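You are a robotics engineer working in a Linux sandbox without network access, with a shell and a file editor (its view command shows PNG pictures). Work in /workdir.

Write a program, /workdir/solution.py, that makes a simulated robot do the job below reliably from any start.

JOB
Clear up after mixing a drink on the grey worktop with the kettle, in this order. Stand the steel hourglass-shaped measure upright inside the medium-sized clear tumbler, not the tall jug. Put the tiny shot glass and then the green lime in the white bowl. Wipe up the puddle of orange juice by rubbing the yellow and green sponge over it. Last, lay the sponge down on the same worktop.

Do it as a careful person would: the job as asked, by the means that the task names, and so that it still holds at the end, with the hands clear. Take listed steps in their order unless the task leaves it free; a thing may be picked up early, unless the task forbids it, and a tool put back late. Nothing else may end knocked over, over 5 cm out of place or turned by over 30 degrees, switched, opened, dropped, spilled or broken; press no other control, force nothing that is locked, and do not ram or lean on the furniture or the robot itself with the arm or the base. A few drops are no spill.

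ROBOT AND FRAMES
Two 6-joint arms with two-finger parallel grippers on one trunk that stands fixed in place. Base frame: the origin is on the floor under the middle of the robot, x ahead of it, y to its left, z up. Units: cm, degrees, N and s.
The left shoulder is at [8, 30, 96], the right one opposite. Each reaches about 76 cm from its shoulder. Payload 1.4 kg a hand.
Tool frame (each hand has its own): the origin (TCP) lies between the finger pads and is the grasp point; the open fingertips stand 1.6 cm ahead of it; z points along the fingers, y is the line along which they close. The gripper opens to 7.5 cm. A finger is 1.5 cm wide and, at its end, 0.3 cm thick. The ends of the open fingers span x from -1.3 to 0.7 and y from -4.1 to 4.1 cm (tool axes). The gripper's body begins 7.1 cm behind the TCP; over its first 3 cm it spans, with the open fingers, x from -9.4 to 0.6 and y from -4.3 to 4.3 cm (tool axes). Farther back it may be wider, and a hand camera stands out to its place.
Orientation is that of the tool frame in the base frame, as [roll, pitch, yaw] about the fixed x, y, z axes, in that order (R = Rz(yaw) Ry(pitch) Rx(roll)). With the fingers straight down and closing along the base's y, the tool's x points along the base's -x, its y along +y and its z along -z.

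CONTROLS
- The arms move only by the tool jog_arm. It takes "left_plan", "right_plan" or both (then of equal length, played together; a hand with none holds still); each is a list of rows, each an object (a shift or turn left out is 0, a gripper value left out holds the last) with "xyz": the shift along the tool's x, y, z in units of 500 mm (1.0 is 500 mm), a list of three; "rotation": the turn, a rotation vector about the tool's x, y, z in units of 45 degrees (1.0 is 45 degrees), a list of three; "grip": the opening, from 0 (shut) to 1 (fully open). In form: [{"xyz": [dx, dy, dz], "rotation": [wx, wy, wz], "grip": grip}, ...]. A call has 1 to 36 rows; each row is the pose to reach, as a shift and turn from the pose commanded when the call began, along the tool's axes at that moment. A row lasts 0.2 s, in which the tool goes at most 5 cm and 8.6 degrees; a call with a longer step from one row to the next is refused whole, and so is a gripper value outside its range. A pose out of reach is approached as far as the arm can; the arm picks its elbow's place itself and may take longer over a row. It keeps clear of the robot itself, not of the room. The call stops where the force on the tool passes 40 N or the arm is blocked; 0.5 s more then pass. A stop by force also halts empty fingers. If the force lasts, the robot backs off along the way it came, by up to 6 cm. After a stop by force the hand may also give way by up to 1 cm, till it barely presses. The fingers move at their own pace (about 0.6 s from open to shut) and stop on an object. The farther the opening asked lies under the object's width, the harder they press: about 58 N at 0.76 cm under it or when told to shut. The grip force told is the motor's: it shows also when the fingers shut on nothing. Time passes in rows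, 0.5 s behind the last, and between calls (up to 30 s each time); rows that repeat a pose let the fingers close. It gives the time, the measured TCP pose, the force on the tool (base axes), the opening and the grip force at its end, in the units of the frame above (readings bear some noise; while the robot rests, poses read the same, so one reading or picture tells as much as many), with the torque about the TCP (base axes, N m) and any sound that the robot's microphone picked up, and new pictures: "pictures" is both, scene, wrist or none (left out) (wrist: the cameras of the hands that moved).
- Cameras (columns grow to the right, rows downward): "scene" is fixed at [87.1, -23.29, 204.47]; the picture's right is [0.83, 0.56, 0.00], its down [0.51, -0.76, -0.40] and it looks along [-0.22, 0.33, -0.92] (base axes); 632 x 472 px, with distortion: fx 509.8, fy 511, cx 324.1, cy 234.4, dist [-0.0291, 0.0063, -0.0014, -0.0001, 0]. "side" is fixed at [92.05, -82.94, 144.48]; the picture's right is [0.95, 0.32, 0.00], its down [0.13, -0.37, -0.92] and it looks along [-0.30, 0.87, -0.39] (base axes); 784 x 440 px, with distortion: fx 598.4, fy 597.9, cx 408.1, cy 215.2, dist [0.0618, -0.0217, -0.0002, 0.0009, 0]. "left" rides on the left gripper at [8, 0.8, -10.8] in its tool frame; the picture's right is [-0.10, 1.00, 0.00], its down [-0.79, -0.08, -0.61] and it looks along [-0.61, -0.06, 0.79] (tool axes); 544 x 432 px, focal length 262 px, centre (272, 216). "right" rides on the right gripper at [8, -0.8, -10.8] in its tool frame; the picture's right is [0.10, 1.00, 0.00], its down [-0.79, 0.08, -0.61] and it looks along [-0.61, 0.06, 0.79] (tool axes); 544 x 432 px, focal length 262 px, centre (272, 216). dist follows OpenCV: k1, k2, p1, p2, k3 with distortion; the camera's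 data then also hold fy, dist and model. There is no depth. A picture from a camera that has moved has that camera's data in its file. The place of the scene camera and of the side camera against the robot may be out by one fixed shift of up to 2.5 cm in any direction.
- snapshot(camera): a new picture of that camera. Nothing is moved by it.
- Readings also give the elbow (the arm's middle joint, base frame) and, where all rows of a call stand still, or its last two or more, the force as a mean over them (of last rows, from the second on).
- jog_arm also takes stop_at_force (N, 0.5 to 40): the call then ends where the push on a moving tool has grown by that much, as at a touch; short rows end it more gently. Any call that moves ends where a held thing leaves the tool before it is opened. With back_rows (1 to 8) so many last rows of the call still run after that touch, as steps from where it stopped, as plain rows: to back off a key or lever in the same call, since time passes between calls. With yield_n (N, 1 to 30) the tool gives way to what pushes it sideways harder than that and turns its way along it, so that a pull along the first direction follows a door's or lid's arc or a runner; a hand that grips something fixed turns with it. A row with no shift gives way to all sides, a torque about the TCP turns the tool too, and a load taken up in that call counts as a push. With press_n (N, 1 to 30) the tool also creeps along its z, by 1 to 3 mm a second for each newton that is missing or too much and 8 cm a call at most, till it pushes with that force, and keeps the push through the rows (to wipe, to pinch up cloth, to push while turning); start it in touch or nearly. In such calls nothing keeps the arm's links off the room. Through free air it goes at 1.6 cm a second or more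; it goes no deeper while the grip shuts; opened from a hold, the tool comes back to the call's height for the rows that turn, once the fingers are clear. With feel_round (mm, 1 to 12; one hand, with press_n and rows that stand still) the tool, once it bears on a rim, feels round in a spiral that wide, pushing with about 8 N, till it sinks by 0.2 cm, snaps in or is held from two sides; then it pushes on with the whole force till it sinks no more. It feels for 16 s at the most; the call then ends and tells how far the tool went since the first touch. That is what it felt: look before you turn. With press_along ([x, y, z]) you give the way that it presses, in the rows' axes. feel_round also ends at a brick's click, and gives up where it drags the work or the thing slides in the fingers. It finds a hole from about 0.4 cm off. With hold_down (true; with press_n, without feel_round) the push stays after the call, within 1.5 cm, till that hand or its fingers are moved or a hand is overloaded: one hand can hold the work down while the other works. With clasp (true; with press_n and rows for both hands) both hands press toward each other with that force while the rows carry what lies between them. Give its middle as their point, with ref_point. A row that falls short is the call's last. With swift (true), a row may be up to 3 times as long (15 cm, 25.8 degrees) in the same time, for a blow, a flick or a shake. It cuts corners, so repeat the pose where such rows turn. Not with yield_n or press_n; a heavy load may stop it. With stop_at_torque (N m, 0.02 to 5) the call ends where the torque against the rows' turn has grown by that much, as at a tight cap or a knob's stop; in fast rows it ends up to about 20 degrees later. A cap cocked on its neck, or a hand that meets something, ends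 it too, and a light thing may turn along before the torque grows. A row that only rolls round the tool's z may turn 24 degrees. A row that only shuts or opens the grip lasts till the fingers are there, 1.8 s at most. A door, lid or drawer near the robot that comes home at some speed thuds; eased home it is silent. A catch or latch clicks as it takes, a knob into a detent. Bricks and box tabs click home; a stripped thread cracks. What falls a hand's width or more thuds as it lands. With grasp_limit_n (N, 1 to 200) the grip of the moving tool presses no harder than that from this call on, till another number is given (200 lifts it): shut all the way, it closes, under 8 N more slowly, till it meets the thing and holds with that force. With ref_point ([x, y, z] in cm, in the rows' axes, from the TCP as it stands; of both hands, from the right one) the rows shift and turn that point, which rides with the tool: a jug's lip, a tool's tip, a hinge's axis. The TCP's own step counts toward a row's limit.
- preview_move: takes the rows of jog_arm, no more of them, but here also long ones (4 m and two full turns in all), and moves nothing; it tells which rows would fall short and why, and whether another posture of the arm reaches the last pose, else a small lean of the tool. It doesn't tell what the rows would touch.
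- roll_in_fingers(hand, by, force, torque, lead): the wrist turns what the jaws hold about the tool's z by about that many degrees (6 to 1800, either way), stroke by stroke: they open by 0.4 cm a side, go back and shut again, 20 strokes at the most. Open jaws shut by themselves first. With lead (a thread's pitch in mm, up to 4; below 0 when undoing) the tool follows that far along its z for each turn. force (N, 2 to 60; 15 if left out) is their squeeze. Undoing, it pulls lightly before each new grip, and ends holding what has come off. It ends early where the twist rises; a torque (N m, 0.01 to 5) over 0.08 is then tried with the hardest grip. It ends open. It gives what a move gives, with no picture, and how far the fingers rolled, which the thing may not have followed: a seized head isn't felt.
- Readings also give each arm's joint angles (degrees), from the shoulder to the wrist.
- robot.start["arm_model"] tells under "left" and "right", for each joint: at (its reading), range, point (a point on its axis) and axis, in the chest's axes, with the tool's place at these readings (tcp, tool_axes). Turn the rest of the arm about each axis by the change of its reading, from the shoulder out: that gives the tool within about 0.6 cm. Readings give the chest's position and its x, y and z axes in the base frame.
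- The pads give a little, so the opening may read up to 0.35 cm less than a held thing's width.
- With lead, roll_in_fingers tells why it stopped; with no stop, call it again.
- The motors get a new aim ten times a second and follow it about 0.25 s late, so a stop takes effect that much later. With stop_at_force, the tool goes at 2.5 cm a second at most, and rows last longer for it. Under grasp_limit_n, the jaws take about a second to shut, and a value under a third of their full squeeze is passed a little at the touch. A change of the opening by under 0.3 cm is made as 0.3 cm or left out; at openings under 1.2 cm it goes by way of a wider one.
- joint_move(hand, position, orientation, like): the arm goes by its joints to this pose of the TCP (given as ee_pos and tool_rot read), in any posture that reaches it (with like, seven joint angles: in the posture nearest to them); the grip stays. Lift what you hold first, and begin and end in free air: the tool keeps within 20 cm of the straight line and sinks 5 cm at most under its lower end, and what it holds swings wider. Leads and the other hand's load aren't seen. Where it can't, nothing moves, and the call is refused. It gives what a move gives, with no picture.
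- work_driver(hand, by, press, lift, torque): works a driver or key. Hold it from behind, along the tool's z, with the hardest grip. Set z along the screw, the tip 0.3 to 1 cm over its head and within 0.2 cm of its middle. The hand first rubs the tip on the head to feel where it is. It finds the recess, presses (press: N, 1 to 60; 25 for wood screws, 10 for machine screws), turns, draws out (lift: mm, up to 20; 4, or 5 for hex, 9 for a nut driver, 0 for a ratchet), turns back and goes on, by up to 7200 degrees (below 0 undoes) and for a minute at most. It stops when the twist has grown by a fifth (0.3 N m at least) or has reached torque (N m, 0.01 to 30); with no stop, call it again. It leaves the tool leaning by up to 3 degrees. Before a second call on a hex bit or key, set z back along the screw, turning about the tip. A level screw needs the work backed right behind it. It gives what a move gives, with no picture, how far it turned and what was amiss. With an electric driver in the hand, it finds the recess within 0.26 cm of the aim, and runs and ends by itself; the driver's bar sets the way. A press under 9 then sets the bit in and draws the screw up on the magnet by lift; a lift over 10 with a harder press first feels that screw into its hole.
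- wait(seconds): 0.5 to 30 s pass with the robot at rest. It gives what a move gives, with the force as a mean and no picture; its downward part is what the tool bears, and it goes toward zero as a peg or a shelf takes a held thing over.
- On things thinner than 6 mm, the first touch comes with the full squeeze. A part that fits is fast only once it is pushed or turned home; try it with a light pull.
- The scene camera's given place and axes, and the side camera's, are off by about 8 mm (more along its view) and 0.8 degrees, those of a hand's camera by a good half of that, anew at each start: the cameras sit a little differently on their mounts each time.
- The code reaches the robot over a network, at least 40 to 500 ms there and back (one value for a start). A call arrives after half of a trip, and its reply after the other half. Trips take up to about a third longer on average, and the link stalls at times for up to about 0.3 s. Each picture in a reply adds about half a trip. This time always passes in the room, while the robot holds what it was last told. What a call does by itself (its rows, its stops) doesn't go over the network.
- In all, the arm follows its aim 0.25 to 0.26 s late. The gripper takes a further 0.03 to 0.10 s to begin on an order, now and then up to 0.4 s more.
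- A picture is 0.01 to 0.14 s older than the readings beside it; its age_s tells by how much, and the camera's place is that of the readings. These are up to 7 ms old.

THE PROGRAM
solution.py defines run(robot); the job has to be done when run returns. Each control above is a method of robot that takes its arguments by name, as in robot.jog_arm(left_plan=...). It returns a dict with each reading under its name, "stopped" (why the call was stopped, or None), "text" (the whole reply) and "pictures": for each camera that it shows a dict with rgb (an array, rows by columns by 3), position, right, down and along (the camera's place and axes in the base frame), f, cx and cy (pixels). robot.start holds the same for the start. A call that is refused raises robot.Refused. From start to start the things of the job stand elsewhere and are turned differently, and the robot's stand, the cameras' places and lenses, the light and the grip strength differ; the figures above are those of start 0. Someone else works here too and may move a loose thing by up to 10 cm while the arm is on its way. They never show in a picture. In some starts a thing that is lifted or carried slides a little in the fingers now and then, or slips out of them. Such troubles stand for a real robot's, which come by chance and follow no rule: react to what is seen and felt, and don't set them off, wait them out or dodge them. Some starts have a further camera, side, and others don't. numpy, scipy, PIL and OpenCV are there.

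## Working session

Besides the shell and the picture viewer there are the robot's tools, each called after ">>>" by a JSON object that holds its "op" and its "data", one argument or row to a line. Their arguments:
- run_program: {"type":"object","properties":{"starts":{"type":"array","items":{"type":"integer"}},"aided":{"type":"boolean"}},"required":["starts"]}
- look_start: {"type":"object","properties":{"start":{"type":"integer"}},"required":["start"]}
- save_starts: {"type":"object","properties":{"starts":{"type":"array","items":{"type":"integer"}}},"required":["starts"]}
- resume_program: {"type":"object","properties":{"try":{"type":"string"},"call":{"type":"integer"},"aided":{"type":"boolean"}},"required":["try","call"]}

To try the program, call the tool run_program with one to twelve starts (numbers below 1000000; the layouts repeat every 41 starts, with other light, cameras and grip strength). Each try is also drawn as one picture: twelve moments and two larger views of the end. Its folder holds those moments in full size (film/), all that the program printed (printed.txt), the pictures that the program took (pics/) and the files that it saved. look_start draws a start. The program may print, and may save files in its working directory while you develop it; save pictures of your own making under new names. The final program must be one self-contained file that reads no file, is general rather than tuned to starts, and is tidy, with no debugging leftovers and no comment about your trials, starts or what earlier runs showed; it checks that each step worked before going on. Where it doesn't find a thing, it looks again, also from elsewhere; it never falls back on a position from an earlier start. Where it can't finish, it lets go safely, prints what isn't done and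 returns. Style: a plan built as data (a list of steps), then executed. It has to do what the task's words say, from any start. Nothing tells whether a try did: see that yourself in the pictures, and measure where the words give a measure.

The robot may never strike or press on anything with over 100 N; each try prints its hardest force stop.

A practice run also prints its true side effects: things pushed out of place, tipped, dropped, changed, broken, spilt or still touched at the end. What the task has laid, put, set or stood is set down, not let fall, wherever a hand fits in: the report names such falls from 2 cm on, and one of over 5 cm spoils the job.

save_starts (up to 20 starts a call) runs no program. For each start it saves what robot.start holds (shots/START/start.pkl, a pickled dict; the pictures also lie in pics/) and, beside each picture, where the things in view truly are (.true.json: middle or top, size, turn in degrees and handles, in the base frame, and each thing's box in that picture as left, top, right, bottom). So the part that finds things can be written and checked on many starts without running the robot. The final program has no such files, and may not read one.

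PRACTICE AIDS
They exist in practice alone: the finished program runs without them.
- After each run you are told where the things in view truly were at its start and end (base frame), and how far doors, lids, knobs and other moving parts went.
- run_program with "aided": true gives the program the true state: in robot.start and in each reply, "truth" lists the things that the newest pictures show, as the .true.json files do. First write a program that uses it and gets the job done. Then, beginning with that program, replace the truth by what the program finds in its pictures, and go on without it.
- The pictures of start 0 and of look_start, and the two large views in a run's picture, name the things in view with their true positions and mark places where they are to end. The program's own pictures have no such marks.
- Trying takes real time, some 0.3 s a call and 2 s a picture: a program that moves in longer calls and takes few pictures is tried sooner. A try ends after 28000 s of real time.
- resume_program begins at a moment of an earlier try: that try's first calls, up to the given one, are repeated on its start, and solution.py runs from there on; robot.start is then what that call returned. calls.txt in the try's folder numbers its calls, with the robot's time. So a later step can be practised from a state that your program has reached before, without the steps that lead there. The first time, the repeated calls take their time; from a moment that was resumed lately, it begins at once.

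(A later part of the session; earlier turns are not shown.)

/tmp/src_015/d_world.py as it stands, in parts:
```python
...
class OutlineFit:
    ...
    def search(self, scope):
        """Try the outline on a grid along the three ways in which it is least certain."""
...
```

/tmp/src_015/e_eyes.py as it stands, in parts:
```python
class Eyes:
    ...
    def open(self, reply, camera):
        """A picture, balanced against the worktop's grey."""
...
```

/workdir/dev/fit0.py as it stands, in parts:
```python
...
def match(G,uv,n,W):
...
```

View /workdir/v/m.png

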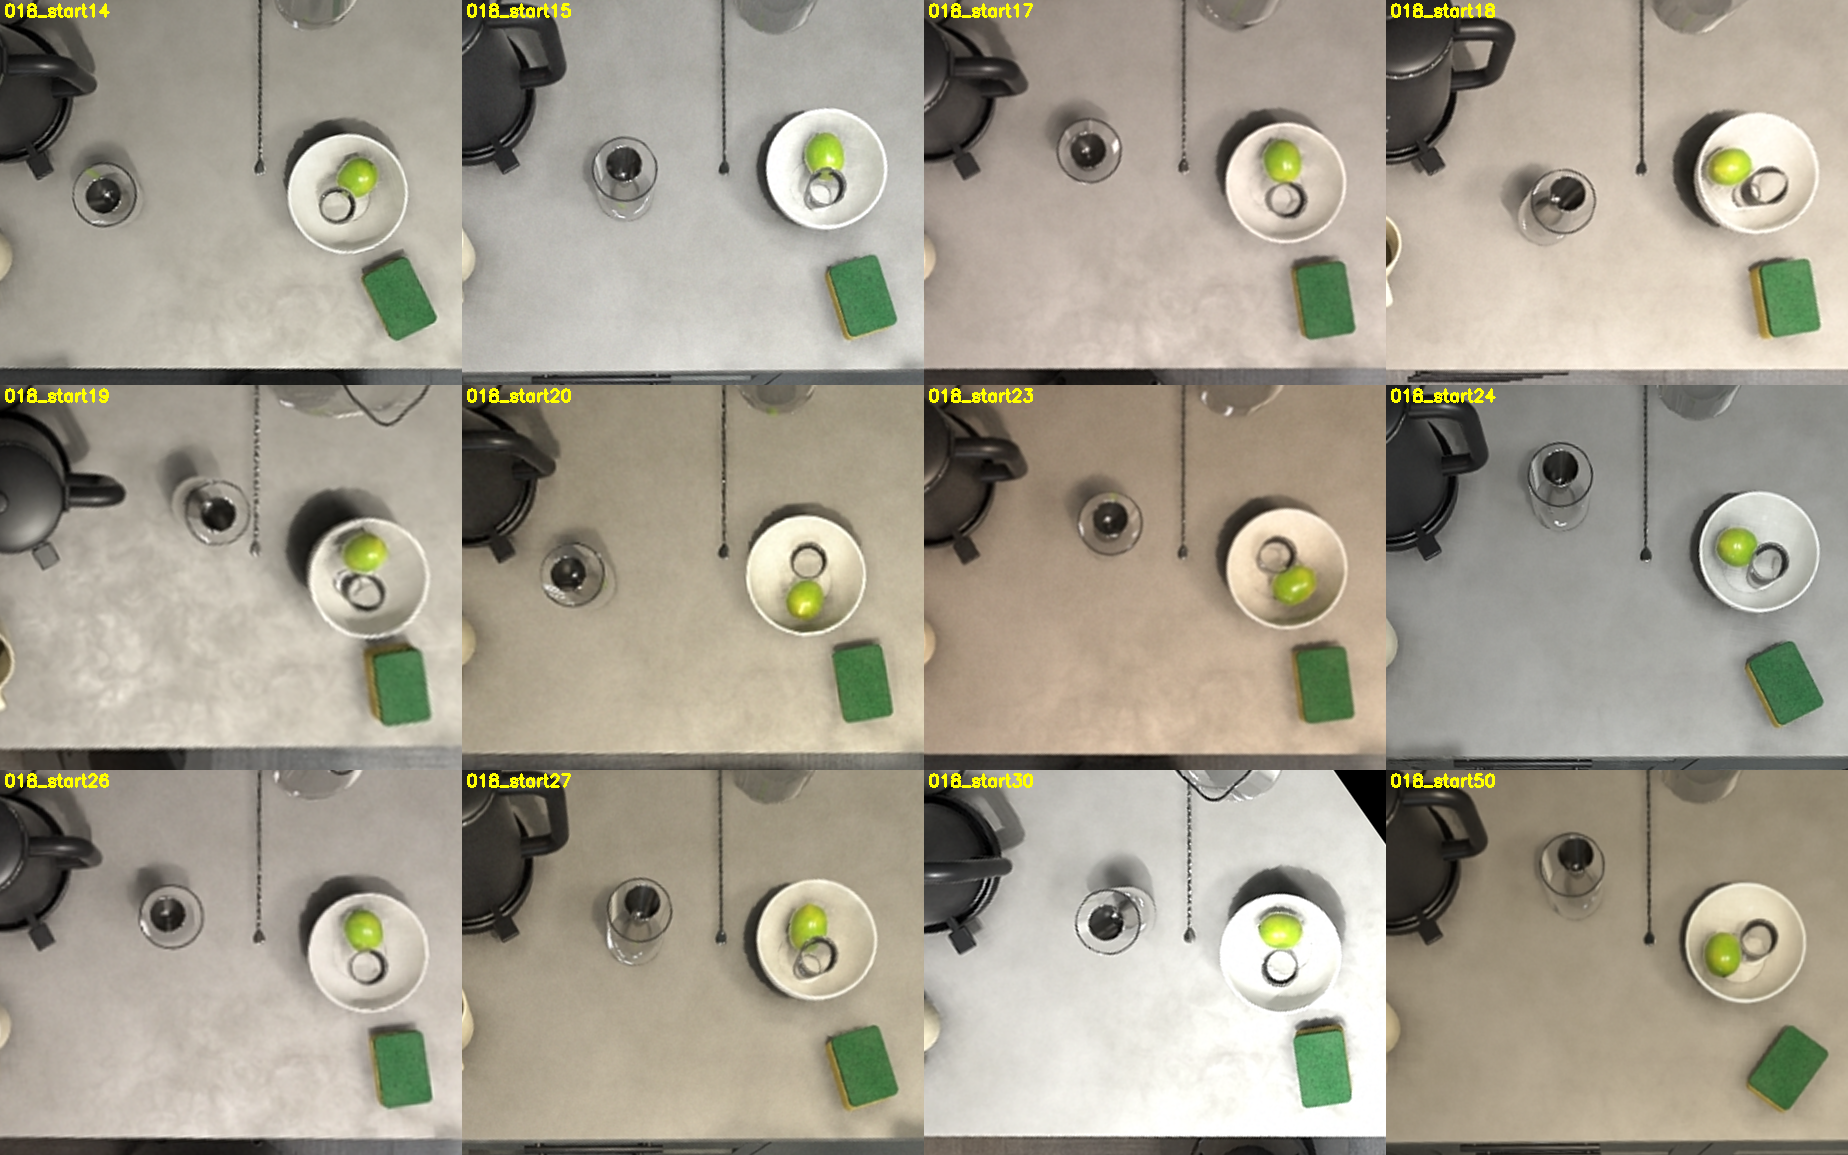

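```bash
cd /workdir && for s in 23 27; do echo "--- $s"; grep -B8 -A14 TROUBLE runs/018_start$s/log.txt | cut -c1-150; done; cat > dev/audit.py <<'E'
import sys,glob,re,numpy as np
for f in sorted(p for a in sys.argv[1:] for p in glob.glob(f'/workdir/runs/{a}*/log.txt')):
    out=[]; sect=''; scenes=0
    for l in open(f):
        if l.startswith('== take'): name=l.split()[2][:3]
        if l.startswith('=='): sect=l.split()[1]; scenes=0
        if 'TROUBLE' in l or 'SOUND' in l: out.append(l.strip()[:60])
        if re.match(r'\s+#\d+ scene',l) and sect in('take','set_down'):
            scenes+=1
            if scenes==2: out.append(f'back:{name}/{sect}')
        if re.search(r'FIND \[.*-> \w',l) and 'kettle' not in l: out.append(l.strip()[:70])
        m=re.match(r'\s*(\d+) t\d+ . to \[(.*?)\] L(\d+) err \[(.*?)\] mm \[(.*?)\] F \[(.*?)\]',l)
        if m and sect!='wipe':
            e,a,F=(np.linalg.norm(np.array(m[k].split(),float)) for k in (4,5,6))
            if e>15 or F>20: out.append(f'{m[1]}:{sect}/{name if sect!="" else ""} e{e:.0f} a{a:.1f} F{F:.0f}')
        if l.startswith('cpu'): out.append(l.strip()[:7])
    print(f.split('/')[-2],' | '.join(out))
E
python3 dev/audit.py 018_
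```

```text
--- 23
  #15 scene pud72 wor81 lim74 spo74 bow80 mea86 tum85 sho78  mea>[64.3 7.0 92.5]
== take shot glass 
 41 t122 r to [52.2 0.9 101.6] L45 err [-0.4 4.1 -2.7] mm [-0.3 0.2 0.2] F [-6.6 -4.0 -2.8] gap 6.8 
  #16 scene lim75 spo73 bow80 wor81 mea82 tum85 
  #17 right lim67 bow86 wor53 mea21 tum52 sho-21  J[-1.9 0.4 -0.2 -0.1 -0.2 -0.2]
 44 t127 r to [37.2 -8.7 101.5] L44 err [1.0 -1.0 1.0] mm [0.0 -0.1 -0.1] F [2.9 1.5 2.2] gap 6.8 
  #18 scene pud73 lim75 spo74 bow80 wor81 mea86 tum86 sho1 
  #19 right pud70 lim71 bow76 mea14 tum37 sho-32  J[-1.9 0.4 -0.2 -0.1 -0.2 -0.2]
!! TROUBLE the shot glass is not where it was
== recover 
 47 t132 r to [35.6 -10.0 107.8] L44 err [-1.6 -0.9 -2.0] mm [-0.0 -0.0 -0.1] F [-0.3 0.7 -1.4] gap 6.8 
 48 t135 r to [35.5 -10.1 108.1] L44 err [-0.4 0.2 -1.4] mm [-0.1 -0.0 0.1] F [-1.4 -1.4 -2.8] gap 6.8 
== survey
 49 t138 r to [27.4 -30.3 112.0] L50 err [-0.3 -0.6 2.2] mm [-0.0 -0.2 -0.5] F [0.4 1.2 1.7] gap 6.8 
  #20 scene pud72 wor80 lim74 spo74 bow80 mea86 tum86 sho1 
  #21 scene FIND ['shot glass'] -> sho[55.7 12.0 91.0]  sho>[55.7 12.0 91.0]
== take shot glass 
 51 t145 r to [53.9 10.2 101.2] L55 err [-3.4 1.5 -0.0] mm [0.0 0.4 0.5] F [-4.2 -2.8 -0.7] gap 6.8 
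  #22 scene spo74 bow80 wor81 mea82 tum87 sho5 
  #23 right mea34 tum40 sho52  J[-1.9 0.1 -0.6 0.0 -0.2 -0.3] P[0.1 0.0 -0.1 -0.3 -0.1 0.7]
 54 t149 r to [55.5 11.4 98.5] L55 err [-0.3 -0.7 -1.4] mm [-0.4 -0.3 0.1] F [-5.4 -5.0 -1.5] gap 6.8 
  #24 right mea38 tum27 sho58  J[-1.9 0.0 -0.7 0.1 -0.2 -0.3] P[0.0 -0.0 -0.0 -0.1 -0.1 0.6] sho>[56.2 12.1 91.0]
 56 t152 r to [56.2 12.1 95.5] L55 err [0.8 -0.2 -1.4] mm [0.1 -0.1 -0.1] F [-1.2 -0.1 0.6] gap 6.8 
--- 27
  #19 scene pud74 wor79 lim75 spo76 bow85 mea78 tum90 sho69  mea>[61.4 8.5 92.5]
== take shot glass 
 49 t116 r to [49.8 2.7 101.8] L40 err [-0.1 0.7 0.2] mm [0.3 -0.4 -0.1] F [-5.0 -4.8 -2.6] gap 6.79 
  #20 scene pud75 lim75 bow82 wor79 mea69 tum89 
  #21 right lim63 bow85 wor63 mea11 tum57 sho-17  J[3.1 -0.4 -1.4 -0.0 0.3 -0.2]
 52 t121 r to [35.3 -8.1 101.8] L40 err [-1.1 -1.3 0.8] mm [-0.3 0.5 0.2] F [3.2 2.4 2.4] gap 6.79 
  #22 scene pud74 lim75 bow85 wor79 mea78 tum90 sho-4 
  #23 right pud73 lim69 spo66 bow81 mea17 tum43 sho-21  J[3.1 -0.5 -1.5 -0.0 0.3 -0.2]
!! TROUBLE the shot glass is not where it was
== recover 
 55 t126 r to [33.7 -9.4 108.3] L40 err [0.8 -0.1 -0.3] mm [-0.1 0.3 0.1] F [0.8 -0.8 -2.1] gap 6.79 
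 56 t128 r to [33.7 -9.4 108.8] L40 err [1.6 0.8 -0.7] mm [0.1 -0.0 -0.0] F [0.4 -1.2 -0.5] gap 6.79 
== survey
 57 t131 r to [28.0 -30.1 110.2] L45 err [-2.0 1.5 -2.3] mm [-0.1 -0.4 0.3] F [0.4 -0.5 1.4] gap 6.79 
  #24 scene pud73 wor79 lim75 spo76 bow85 mea78 tum90 sho-3 
  #25 scene FIND ['shot glass'] -> sho[53.1 9.1 91.0]  sho>[53.1 9.1 91.0]
== take shot glass 
 59 t139 r to [51.3 7.9 101.6] L45 err [3.5 0.0 1.0] mm [0.3 -0.1 -0.5] F [-5.8 -5.6 -2.8] gap 6.79 
  #26 scene lim75 bow84 wor79 mea76 tum84 
  #27 right wor65 mea32 tum53 sho35  J[3.0 -0.5 -1.5 0.1 0.3 -0.2]
 62 t144 r to [38.1 -3.5 101.6] L45 err [-1.6 -2.3 -1.7] mm [-0.0 0.5 -0.1] F [3.6 3.3 1.9] gap 6.79 
  #28 scene pud75 lim74 bow85 wor79 mea78 tum90 sho60 
  #29 right pud72 lim68 bow77 mea4 tum39 sho54  J[3.0 -0.6 -1.6 0.1 0.3 -0.2]
018_start14 back:sho/take | back:spo/take | cpu 66.
018_start15 back:spo/take | cpu 50.
018_start17 back:spo/take | cpu 43.
018_start18 back:mea/set_down | 52:take/sho e17 a2.1 F7 | back:spo/take | cpu 53.
018_start19 back:spo/take | cpu 48.
018_start20 77:set_down/lim e18 a2.3 F8 | 79:set_down/lim e22 a4.5 F12 | back:spo/take | cpu 39.
018_start23 back:sho/take | !! TROUBLE the shot glass is not where it was | #21 scene FIND ['shot glass'] -> sho[55.7 12.0 91.0]  sho>[55.7 12.0 9 | back:spo/take | cpu 74.
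018_start24 back:spo/take | cpu 49.
018_start26 81:set_down/lim e16 a1.8 F8 | back:spo/take | cpu 42.
018_start27 back:mea/take | back:mea/set_down | back:sho/take | !! TROUBLE the shot glass is not where it was | #25 scene FIND ['shot glass'] -> sho[53.1 9.1 91.0]  sho>[53.1 9.1 91. | back:sho/take | back:spo/take | cpu 49.
018_start30 back:spo/take | cpu 54.
018_start50 back:mea/set_down | 55:take/sho e16 a2.3 F9 | back:spo/take | cpu 62.
```

```bash
cd /workdir && ls && wc -l src/*.py && cat build.sh && cat src/h_job.py
```

```text
build.sh
dev
pics
runs
shots
solution.py
src
start0
v
  178 src/a_base.py
  279 src/b_pictures.py
  137 src/c_overhead.py
  286 src/d_world.py
  115 src/e_eyes.py
  269 src/f_planner.py
  122 src/g_arm.py
  388 src/h_job.py
 1774 total
#!/bin/bash
cd /workdir; cat src/[a-y]_*.py > solution.py; [ "$1" = final ] || cat dev/z_debug.py >> solution.py; python3 -m py_compile solution.py && rm -rf __pycache__; wc -l solution.py
# -------------------------------------------------------------------------------------------- goals

def in_tumbler(job):
    """In the middle of its floor, or a little nearer and higher where the reach demands it."""
    tumbler, (floor, _) = job.world.thing("tumbler"), HOLLOWS["tumbler"][0]
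    shifts = grid([0, -0.6], [0], [0, 0.8])
    return Goal(tumbler.foot + UP * floor + shifts, 3.5 * abs(shifts).sum(1), TOP + tumbler.height + 1.8, (0, -4, 4), "tumbler")


def at_side_of_bowl(job):
    """On the bowl's floor, at the side that leaves the most room for setting the lime down."""
    bowl = job.world.thing("bowl")
    feet = bowl.foot + UP * HOLLOWS["bowl"][0][0] + 1.4 * compass(round_angles(8))
    if job.lime_costs is None:
        planner, costs = Planner(job.world, "lime"), []
        for foot in feet:
            glass = planner.things["shot glass"] = Thing("shot glass", foot, np.eye(3))
            costs.append(min(planner.grasp(job.world.thing("lime"), low_in_bowl(job, glass)).cost, 25))
        job.lime_costs = 0.7 * (np.array(costs) - min(costs))
    return Goal(feet, job.lime_costs, TOP + bowl.height + 2.0, (0, -4, 4), "bowl")


def low_in_bowl(job, glass=None):
    """Against the bowl's wall, as low as it goes without pushing the shot glass."""
    bowl, glass = job.world.thing("bowl"), glass or job.world.thing("shot glass")
    columns = bowl.foot + (np.arange(2.4, 4.3, 0.3)[:, None, None] * compass(round_angles(24))).reshape(-1, 3)
    middles = columns[:, None] + np.outer(np.arange(3.3, 9, 0.1), UP)
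    lowest = middles[np.arange(len(middles)), (bowl.distance(middles) > LIME[2] + 0.1).argmax(1)]
    overlap = np.maximum(LIME[2] + radius("shot glass") + 0.2 - apart(lowest, glass.foot), 0)
    best = np.argsort(3 * lowest[:, 2] + 8 * overlap)[:20]
    middles = np.vstack([lowest[best] + UP * lift for lift in (0.0, 0.5, 1.1, 2.0)])
    costs = np.interp(middles[:, 2] - TOP, [3.3, 5.2, 9], [0, 5.7, 28]) + 8 * np.tile(overlap[best], 4)
    return Goal(middles - UP * LIME[2], costs - costs.min(), TOP + bowl.height + 2.5, (0, -15, 15, -30, 30), "bowl")


def on_puddle(job):
    middle = job.world.thing("puddle").foot if "puddle" in job.world.things else job.wet.mean(0)
    shifts = np.vstack([np.zeros(3), 1.5 * compass(round_angles(6))])
    return Goal(middle + shifts, np.linalg.norm(shifts, axis=1), TOP + 3.0, strokes=2.2 * compass(round_angles(12)))


def free_spots(job, name, near):
    """Bare places in the front part of the worktop, the nearer to a point the better."""
    worktop, room = job.world.thing("worktop"), 7.0 if name == "sponge" else 5.5
    feet = worktop.world(grid(np.arange(room, 20, 3), np.arange(room + 1 - WORKTOP[1], -12, 3), [0]))
    clear = np.min([apart(feet, job.spill) - 4] + [thing.distance(feet + 3 * UP) for thing in job.world.standing()
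                                                   if thing.name not in ("worktop", "puddle", name)], axis=0)
    costs = np.where(clear > room, apart(feet, near) / 12 + np.maximum(room + 3 - clear, 0) / 2, np.inf)
    best = np.argsort(costs)[:min(np.isfinite(costs).sum(), 60)]
    return Goal(feet[best], costs[best], TOP + 3.0)


def on_worktop(job):
    return free_spots(job, "sponge", job.sponge_home)


# ---------------------------------------------------------------------------------------------- job

class Job:
    """The skills that the steps are made of."""

    PARKED = np.array([0, -38, 108, 62, 90, 0.0])
    LOOKOUTS = np.array([[0, -10, 88, 72, 90, 0], [12, 8, 70, 66, 100, 15.0]])      # turret angles from the target
    PRESS = 1.5                              # how far below the worktop the sponge is aimed while it wipes
    LOOSE = ("measure", "tumbler", "shot glass", "bowl", "lime", "sponge")

    def __init__(self, robot):
        self.robot, self.reply = robot, robot.start
        self.world = World(robot.start)
        self.eyes = Eyes(self.world)
        self.arms = {hand: Arm(self, hand) for hand in HANDS}
        self.scene = Lens(robot.start["pictures"]["scene"])
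        self.sponge_home = self.spill = self.wet = self.lime_costs = None
        self.wipes = self.troubles = 0
        self.doubtful = []                   # what the overhead camera has last seen poorly

    # ---- looking

    def view(self, camera):
        self.arms[camera if camera in HANDS else "left"].jog(
            [{"xyz": [0, 0, 0]}], pictures="wrist" if camera in HANDS else "scene")
        return self.eyes.open(self.reply, camera)

    def look(self, camera):
        return self.eyes.follow(self.view(camera))

    def in_place(self, hand, name):
        """Whether the overhead camera or a hand's camera shows a thing where it is expected."""
        far, near = self.look("scene"), self.look(hand)
        for other in self.LOOSE:
            if other != name and self.troubles == 0 and far.get(other, 1) < 0.1 and other not in self.doubtful:
                raise Trouble(f"the {other} is not where it was")
        return near.get(name, 0) > 0.4 or far.get(name, 0) > 0.55

    def make_sure(self, arm, name):
        """Check that a thing has not been moved, from a step back if the hand is in the way."""
        if self.in_place(arm.hand, name):
            return
        pose, thing = arm.pose, self.world.thing(name)
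        sight = np.array([thing.world(UP * thing.height), self.scene.place])
        arm.travel(Planner(self.world).step_back(arm.hand, pose, arm.gap, sight))
        if not self.in_place(arm.hand, name) and self.troubles < 3:
            raise Trouble(f"the {name} is not where it was")
        arm.travel(pose)

    def missing(self):
        return [name for name in Eyes.ORDER if name not in self.world.things and (name != "puddle" or self.wet is None)]

    def scan(self, camera):
        """Track what a picture shows, and search it for the things that are missing or seen poorly."""
        view = self.view(camera)
        scores = self.eyes.follow(view, self.LOOSE)
        doubtful = [name for name in self.LOOSE if scores.get(name, 1) < World.SEEN[name] + 0.15]
        if camera == "scene":
            self.doubtful = doubtful
        doubtful = [name for name in doubtful if name in self.doubtful]
        if doubtful or self.missing():
            self.eyes.find(view, doubtful + self.missing(), scores)

    def tour(self, hand):
        """Look over the worktop from a hand's camera. The arm learns its errors by that too."""
        arm = self.arms[hand]
        middle = np.mean([thing.foot for thing in self.world.standing()], axis=0) * [1, 0.5, 1]
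        for joints in self.LOOKOUTS + [-arm.kinematics.side * bearing(middle - arm.kinematics.foot), 0, 0, 0, 0, 0]:
            arm.travel(self.world.pose_at(hand, joints))
            self.scan(hand)
        self.park(hand)

    def survey(self):
        """Get the free hands out of the way and see how things stand."""
        free = [hand for hand in HANDS if not self.world.load(hand)]
        self.park(*free)
        self.scan("scene")
        for hand in free if len(free) == 2 else ():
            if self.missing():
                self.tour(hand)

    def find_all(self):
        """Lift both hands clear and find everything."""
        for hand, arm in self.arms.items():
            if not self.parked(hand):
                arm.move([(arm.pose[0] - [3.5, 0, 0], arm.pose[1])], 0.8)
                arm.rise(max(TOP + 13 - arm.pose[0][2], 1))
                arm.move([self.world.pose_at(hand, self.PARKED)], gap=GAP)
        self.scan("scene")
        for hand in HANDS:
            self.tour(hand)
        self.spill, self.sponge_home = self.world.thing("puddle").foot, self.world.thing("sponge").foot

    # ---- handling

    def parked(self, hand):
        return np.linalg.norm(self.arms[hand].pose[0] - self.world.pose_at(hand, self.PARKED)[0]) < 4

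    def park(self, *hands):
        for hand in hands:
            if not self.parked(hand):
                self.arms[hand].travel(self.world.pose_at(hand, self.PARKED))

    def fetch(self, name, goal):
        """Take a thing in a way that suits the goal, by way of another spot if need be. Returns the arm."""
        if name in self.world.holders:
            arm = self.arms[self.world.holders[name]]
            if Planner(self.world).set_down(arm.hand, self.world.load(arm.hand), goal(self)).hand:
                return arm
            self.put_aside(arm)
        move = Planner(self.world, name).grasp(self.world.thing(name), goal(self))
        if move.cost > 12:
            stopover = self.stopover(name, goal, move.cost)
            if stopover:
                self.set_down(self.take(name, stopover[0]), lambda job: stopover[1])
                move = Planner(self.world, name).grasp(self.world.thing(name), goal(self))
        if not move.hand:
            raise Trouble(f"the {name} cannot be reached")
        return self.take(name, move)

    def stopover(self, name, goal, limit):
        """A grasp and a spot where a thing can be put down and taken anew for the goal, or None."""
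        planner, thing = Planner(self.world, name), self.world.thing(name)
        spots = free_spots(self, name, self.world.thing("worktop").world([8, 0, 0]) * [1, 0, 1])
        best = None
        for foot in spots.feet[:30:3]:
            radials = [bearing(foot - arm.foot) for arm in planner.arms.values()]
            for yaw in radials if GRIPS[name].skews else [0.0]:
                via = Goal(foot[None], np.zeros(1), spots.entry, (0, -15, 15, -30, 30) if name == "lime" else (0,),
                           yaws=yaw + np.add.outer([0, 180], [0, -12, 12]).ravel() if GRIPS[name].skews else None)
                first = planner.grasp(thing, via)
                if first.cost < limit:
                    cost = first.cost + planner.grasp(Thing(name, foot, turn(UP * yaw)), goal(self)).cost
                    if cost < limit:
                        best, limit = (first, via), cost
            if limit < 10:
                break
        return best

    def take(self, name, move):
        arm, grip = self.arms[move.hand], GRIPS[name]
        self.park(*(hand for hand in HANDS if hand != move.hand))

        def grasp_pose():
            thing = self.world.thing(name)
            axes = thing.axes @ move.held.axes.T
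            place = thing.foot - axes @ move.held.foot
            if np.linalg.norm(place - move.place) > 2.0:
                raise Trouble(f"the {name} has been moved")
            return place, axes

        arm.travel(arm.stand_off(move.place, move.axes), grip.opening)
        self.make_sure(arm, name)
        arm.settle(arm.stand_off(*grasp_pose(), 0.6), 0.3)
        self.look(move.hand)
        arm.settle(grasp_pose())
        held = seen_from(self.world.thing(name), *arm.pose)
        arm.grip(0, grip.force)
        if not grip.fits(arm.gap):
            raise Trouble(f"the fingers did not close on the {name}")
        held.foot[1] -= held.world(UP * grip.seats[0][0])[1]
        self.world.put(held, 0.3, move.hand)
        arm.withdraw()
        self.look(move.hand)
        return arm

    def plan_set_down(self, arm, goal, near=None):
        move = Planner(self.world).set_down(arm.hand, self.world.load(arm.hand), goal, near=near)
        if not move.hand:
            raise Trouble(f"the {self.world.load(arm.hand).name} cannot be brought to the {goal.support}")
        return move

    def bring(self, arm, goal):
        """Carry a load down to just above its goal, aiming anew at each look. Returns the move."""
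        entry, move = goal(self).entry, None
        for check in (lambda: self.make_sure(arm, goal(self).support), lambda: self.look(arm.hand)):
            move = self.plan_set_down(arm, goal(self), move)
            arm.travel(next(zip(*move.way_down(entry))))
            check()
        move = self.plan_set_down(arm, goal(self), move)
        path = list(zip(*move.way_down(entry)))
        if np.linalg.norm(path[0][0] - arm.pose[0]) > 2.0:
            arm.travel(path[0])
        arm.settle(path[0], 0.4)
        arm.move(path[1:5], 1.5)
        arm.settle(path[5])
        return move

    def set_down(self, arm, goal):
        move = self.bring(arm, goal)
        arm.move([(move.place, move.axes)], 0.7, learn=False)
        held, (place, axes) = move.held, arm.pose
        foot = place + axes @ held.world(held.pivot) - held.pivot
        foot[2] = (move.place + move.axes @ held.world(held.pivot) - held.pivot)[2]
        self.world.put(Thing(held.name, foot, turn(UP * bearing(axes @ held.axes[:, 0]))), 0.4)
        arm.grip(GAP if held.name == "sponge" else GRIPS[held.name].width + 0.8)
        arm.withdraw()

    def put_aside(self, arm):
        spots = free_spots(self, self.world.load(arm.hand).name, arm.pose[0])
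        self.set_down(arm, lambda job: spots)

    def make_way(self, arm, point):
        """Hold a load over a bare spot, where the arm does not hide a point from the overhead camera."""
        spots = free_spots(self, self.world.load(arm.hand).name, arm.pose[0])
        spots.sight = np.array([point, self.scene.place])
        arm.travel(next(zip(*self.plan_set_down(arm, spots).way_down(spots.entry))))

    # ---- the steps' actions

    def carry(self, name, goal):
        self.set_down(self.fetch(name, goal), goal)

    def wipe(self, name, goal):
        """Rub the sponge round on what is wet, then step aside and see what is left."""
        arm = self.fetch(name, goal)
        move = self.bring(arm, goal)
        if self.wet is None:
            self.wet = self.world.thing("puddle").foot[None]
            self.world.forget("puddle")
        planner, circle = Planner(self.world), unit(goal(self).strokes)
        widths = np.full(len(circle), 2.2)
        for width in (2.7, 3.2, 3.7):
            widths[planner.stroke_costs(move, width * circle) < planner.stroke_costs(move, 0 * circle) + 1.5] = width
        wide = circle * widths[:, None]
        strokes = np.vstack([np.zeros(3), 0.5 * wide, wide, wide[:1], wide[::-1], 0.5 * wide[::-1], np.zeros(3)])
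        pressed = move.place - self.PRESS * (UP + 0.5 * unit(move.axes[:, 2] * [1, 1, 0]))      # the wrist gives way forward
        poses = [(pressed + stroke, move.axes) for stroke in strokes] + [(move.place + 3 * UP, move.axes)]
        arm.move(poses, 1.6, learn=False)
        self.make_way(arm, self.spill)
        cells = self.spill + grid(np.arange(-9, 9.1, 0.3), np.arange(-9, 9.1, 0.3), [0])
        cells = cells[(apart(cells, self.spill) < 9) & (self.world.thing("worktop").own(cells)[:, 0] > 1)]
        self.wipes += 1
        seen, wet = self.eyes.juice(self.view("scene"), cells)
        self.wet = cells[wet | (~seen & (apart(cells, self.spill) < 2.5))]

    # ---- troubles

    def recover(self, step):
        """Get the hands clear after a trouble, and find out how things stand."""
        for hand, arm in self.arms.items():
            load = self.world.load(hand)
            if load and not arm.holding:
                self.world.forget(load.name)
            if arm.holding:
                place, axes = arm.pose
                foot = place + axes @ load.foot
                inside = [thing.height for thing in self.world.standing()
                          if thing.name in HOLLOWS and apart(foot, thing.foot) < radius(thing.name) + 2]
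                arm.rise(max(TOP + max(inside, default=0) + 2.5 - foot[2], 0.5))
                self.make_way(arm, step.goal(self).feet[0])
            elif not self.parked(hand):
                if arm.gripping and arm.gap > 1.2:
                    arm.grip(arm.gap + 1.5)
                arm.withdraw()
                arm.rise(max(TOP + 16 - arm.pose[0][2], 0.5))
        self.survey()

    def perform(self, step):
        """Do a step and check it, with fresh tries after troubles. Returns whether it is done."""
        troubled, self.troubles = False, 0
        for _ in range(7):
            try:
                if troubled:
                    self.recover(step)
                if not step.done(self, step.thing):
                    step.action(self, step.thing, step.goal)
                    self.survey()
                if step.done(self, step.thing):
                    return True
                troubled = False
            except (Trouble, self.robot.Refused) as trouble:
                print(f"{step.words}: {trouble}")
                troubled, self.troubles = True, self.troubles + 1
        return False

    def give_up(self):
        """Set down whatever is held and draw the hands back."""
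        for hand, arm in self.arms.items():
            try:
                if arm.holding:
                    self.put_aside(arm)
                self.park(hand)
            except (Trouble, self.robot.Refused) as trouble:
                print(f"The {hand} hand stays where it is: {trouble}")


# --------------------------------------------------------------------------------------------- plan

def all_found(job, name):
    return job.spill is not None


def is_down(job, name):
    return name in job.world.things and name not in job.world.holders


def is_home(job, name):
    return is_down(job, name) and within(job.world.thing(name).foot, job.world.thing(Eyes.HOMES[name]))


def is_dry(job, name):
    """No juice is left but, after more than one go, a speck."""
    return job.wipes > 0 and len(job.wet) <= 6 * (job.wipes - 1)


@dataclass
class Step:
    words: str
    action: callable
    thing: str
    goal: callable
    done: callable


PLAN = [
    Step("find the things", lambda job, name, goal: job.find_all(), None, None, all_found),
    Step("stand the measure in the tumbler", Job.carry, "measure", in_tumbler, is_home),
    Step("put the shot glass in the bowl", Job.carry, "shot glass", at_side_of_bowl, is_home),
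    Step("put the lime in the bowl", Job.carry, "lime", low_in_bowl, is_home),
    Step("wipe up the puddle", Job.wipe, "sponge", on_puddle, is_dry),
    Step("lay the sponge on the worktop", Job.carry, "sponge", on_worktop, is_down),
]


def run(robot):
    job = Job(robot)
    for number, step in enumerate(PLAN):
        if not job.perform(step):
            job.give_up()
            print("Not done:", "; ".join(step.words for step in PLAN[number:]))
            return
```

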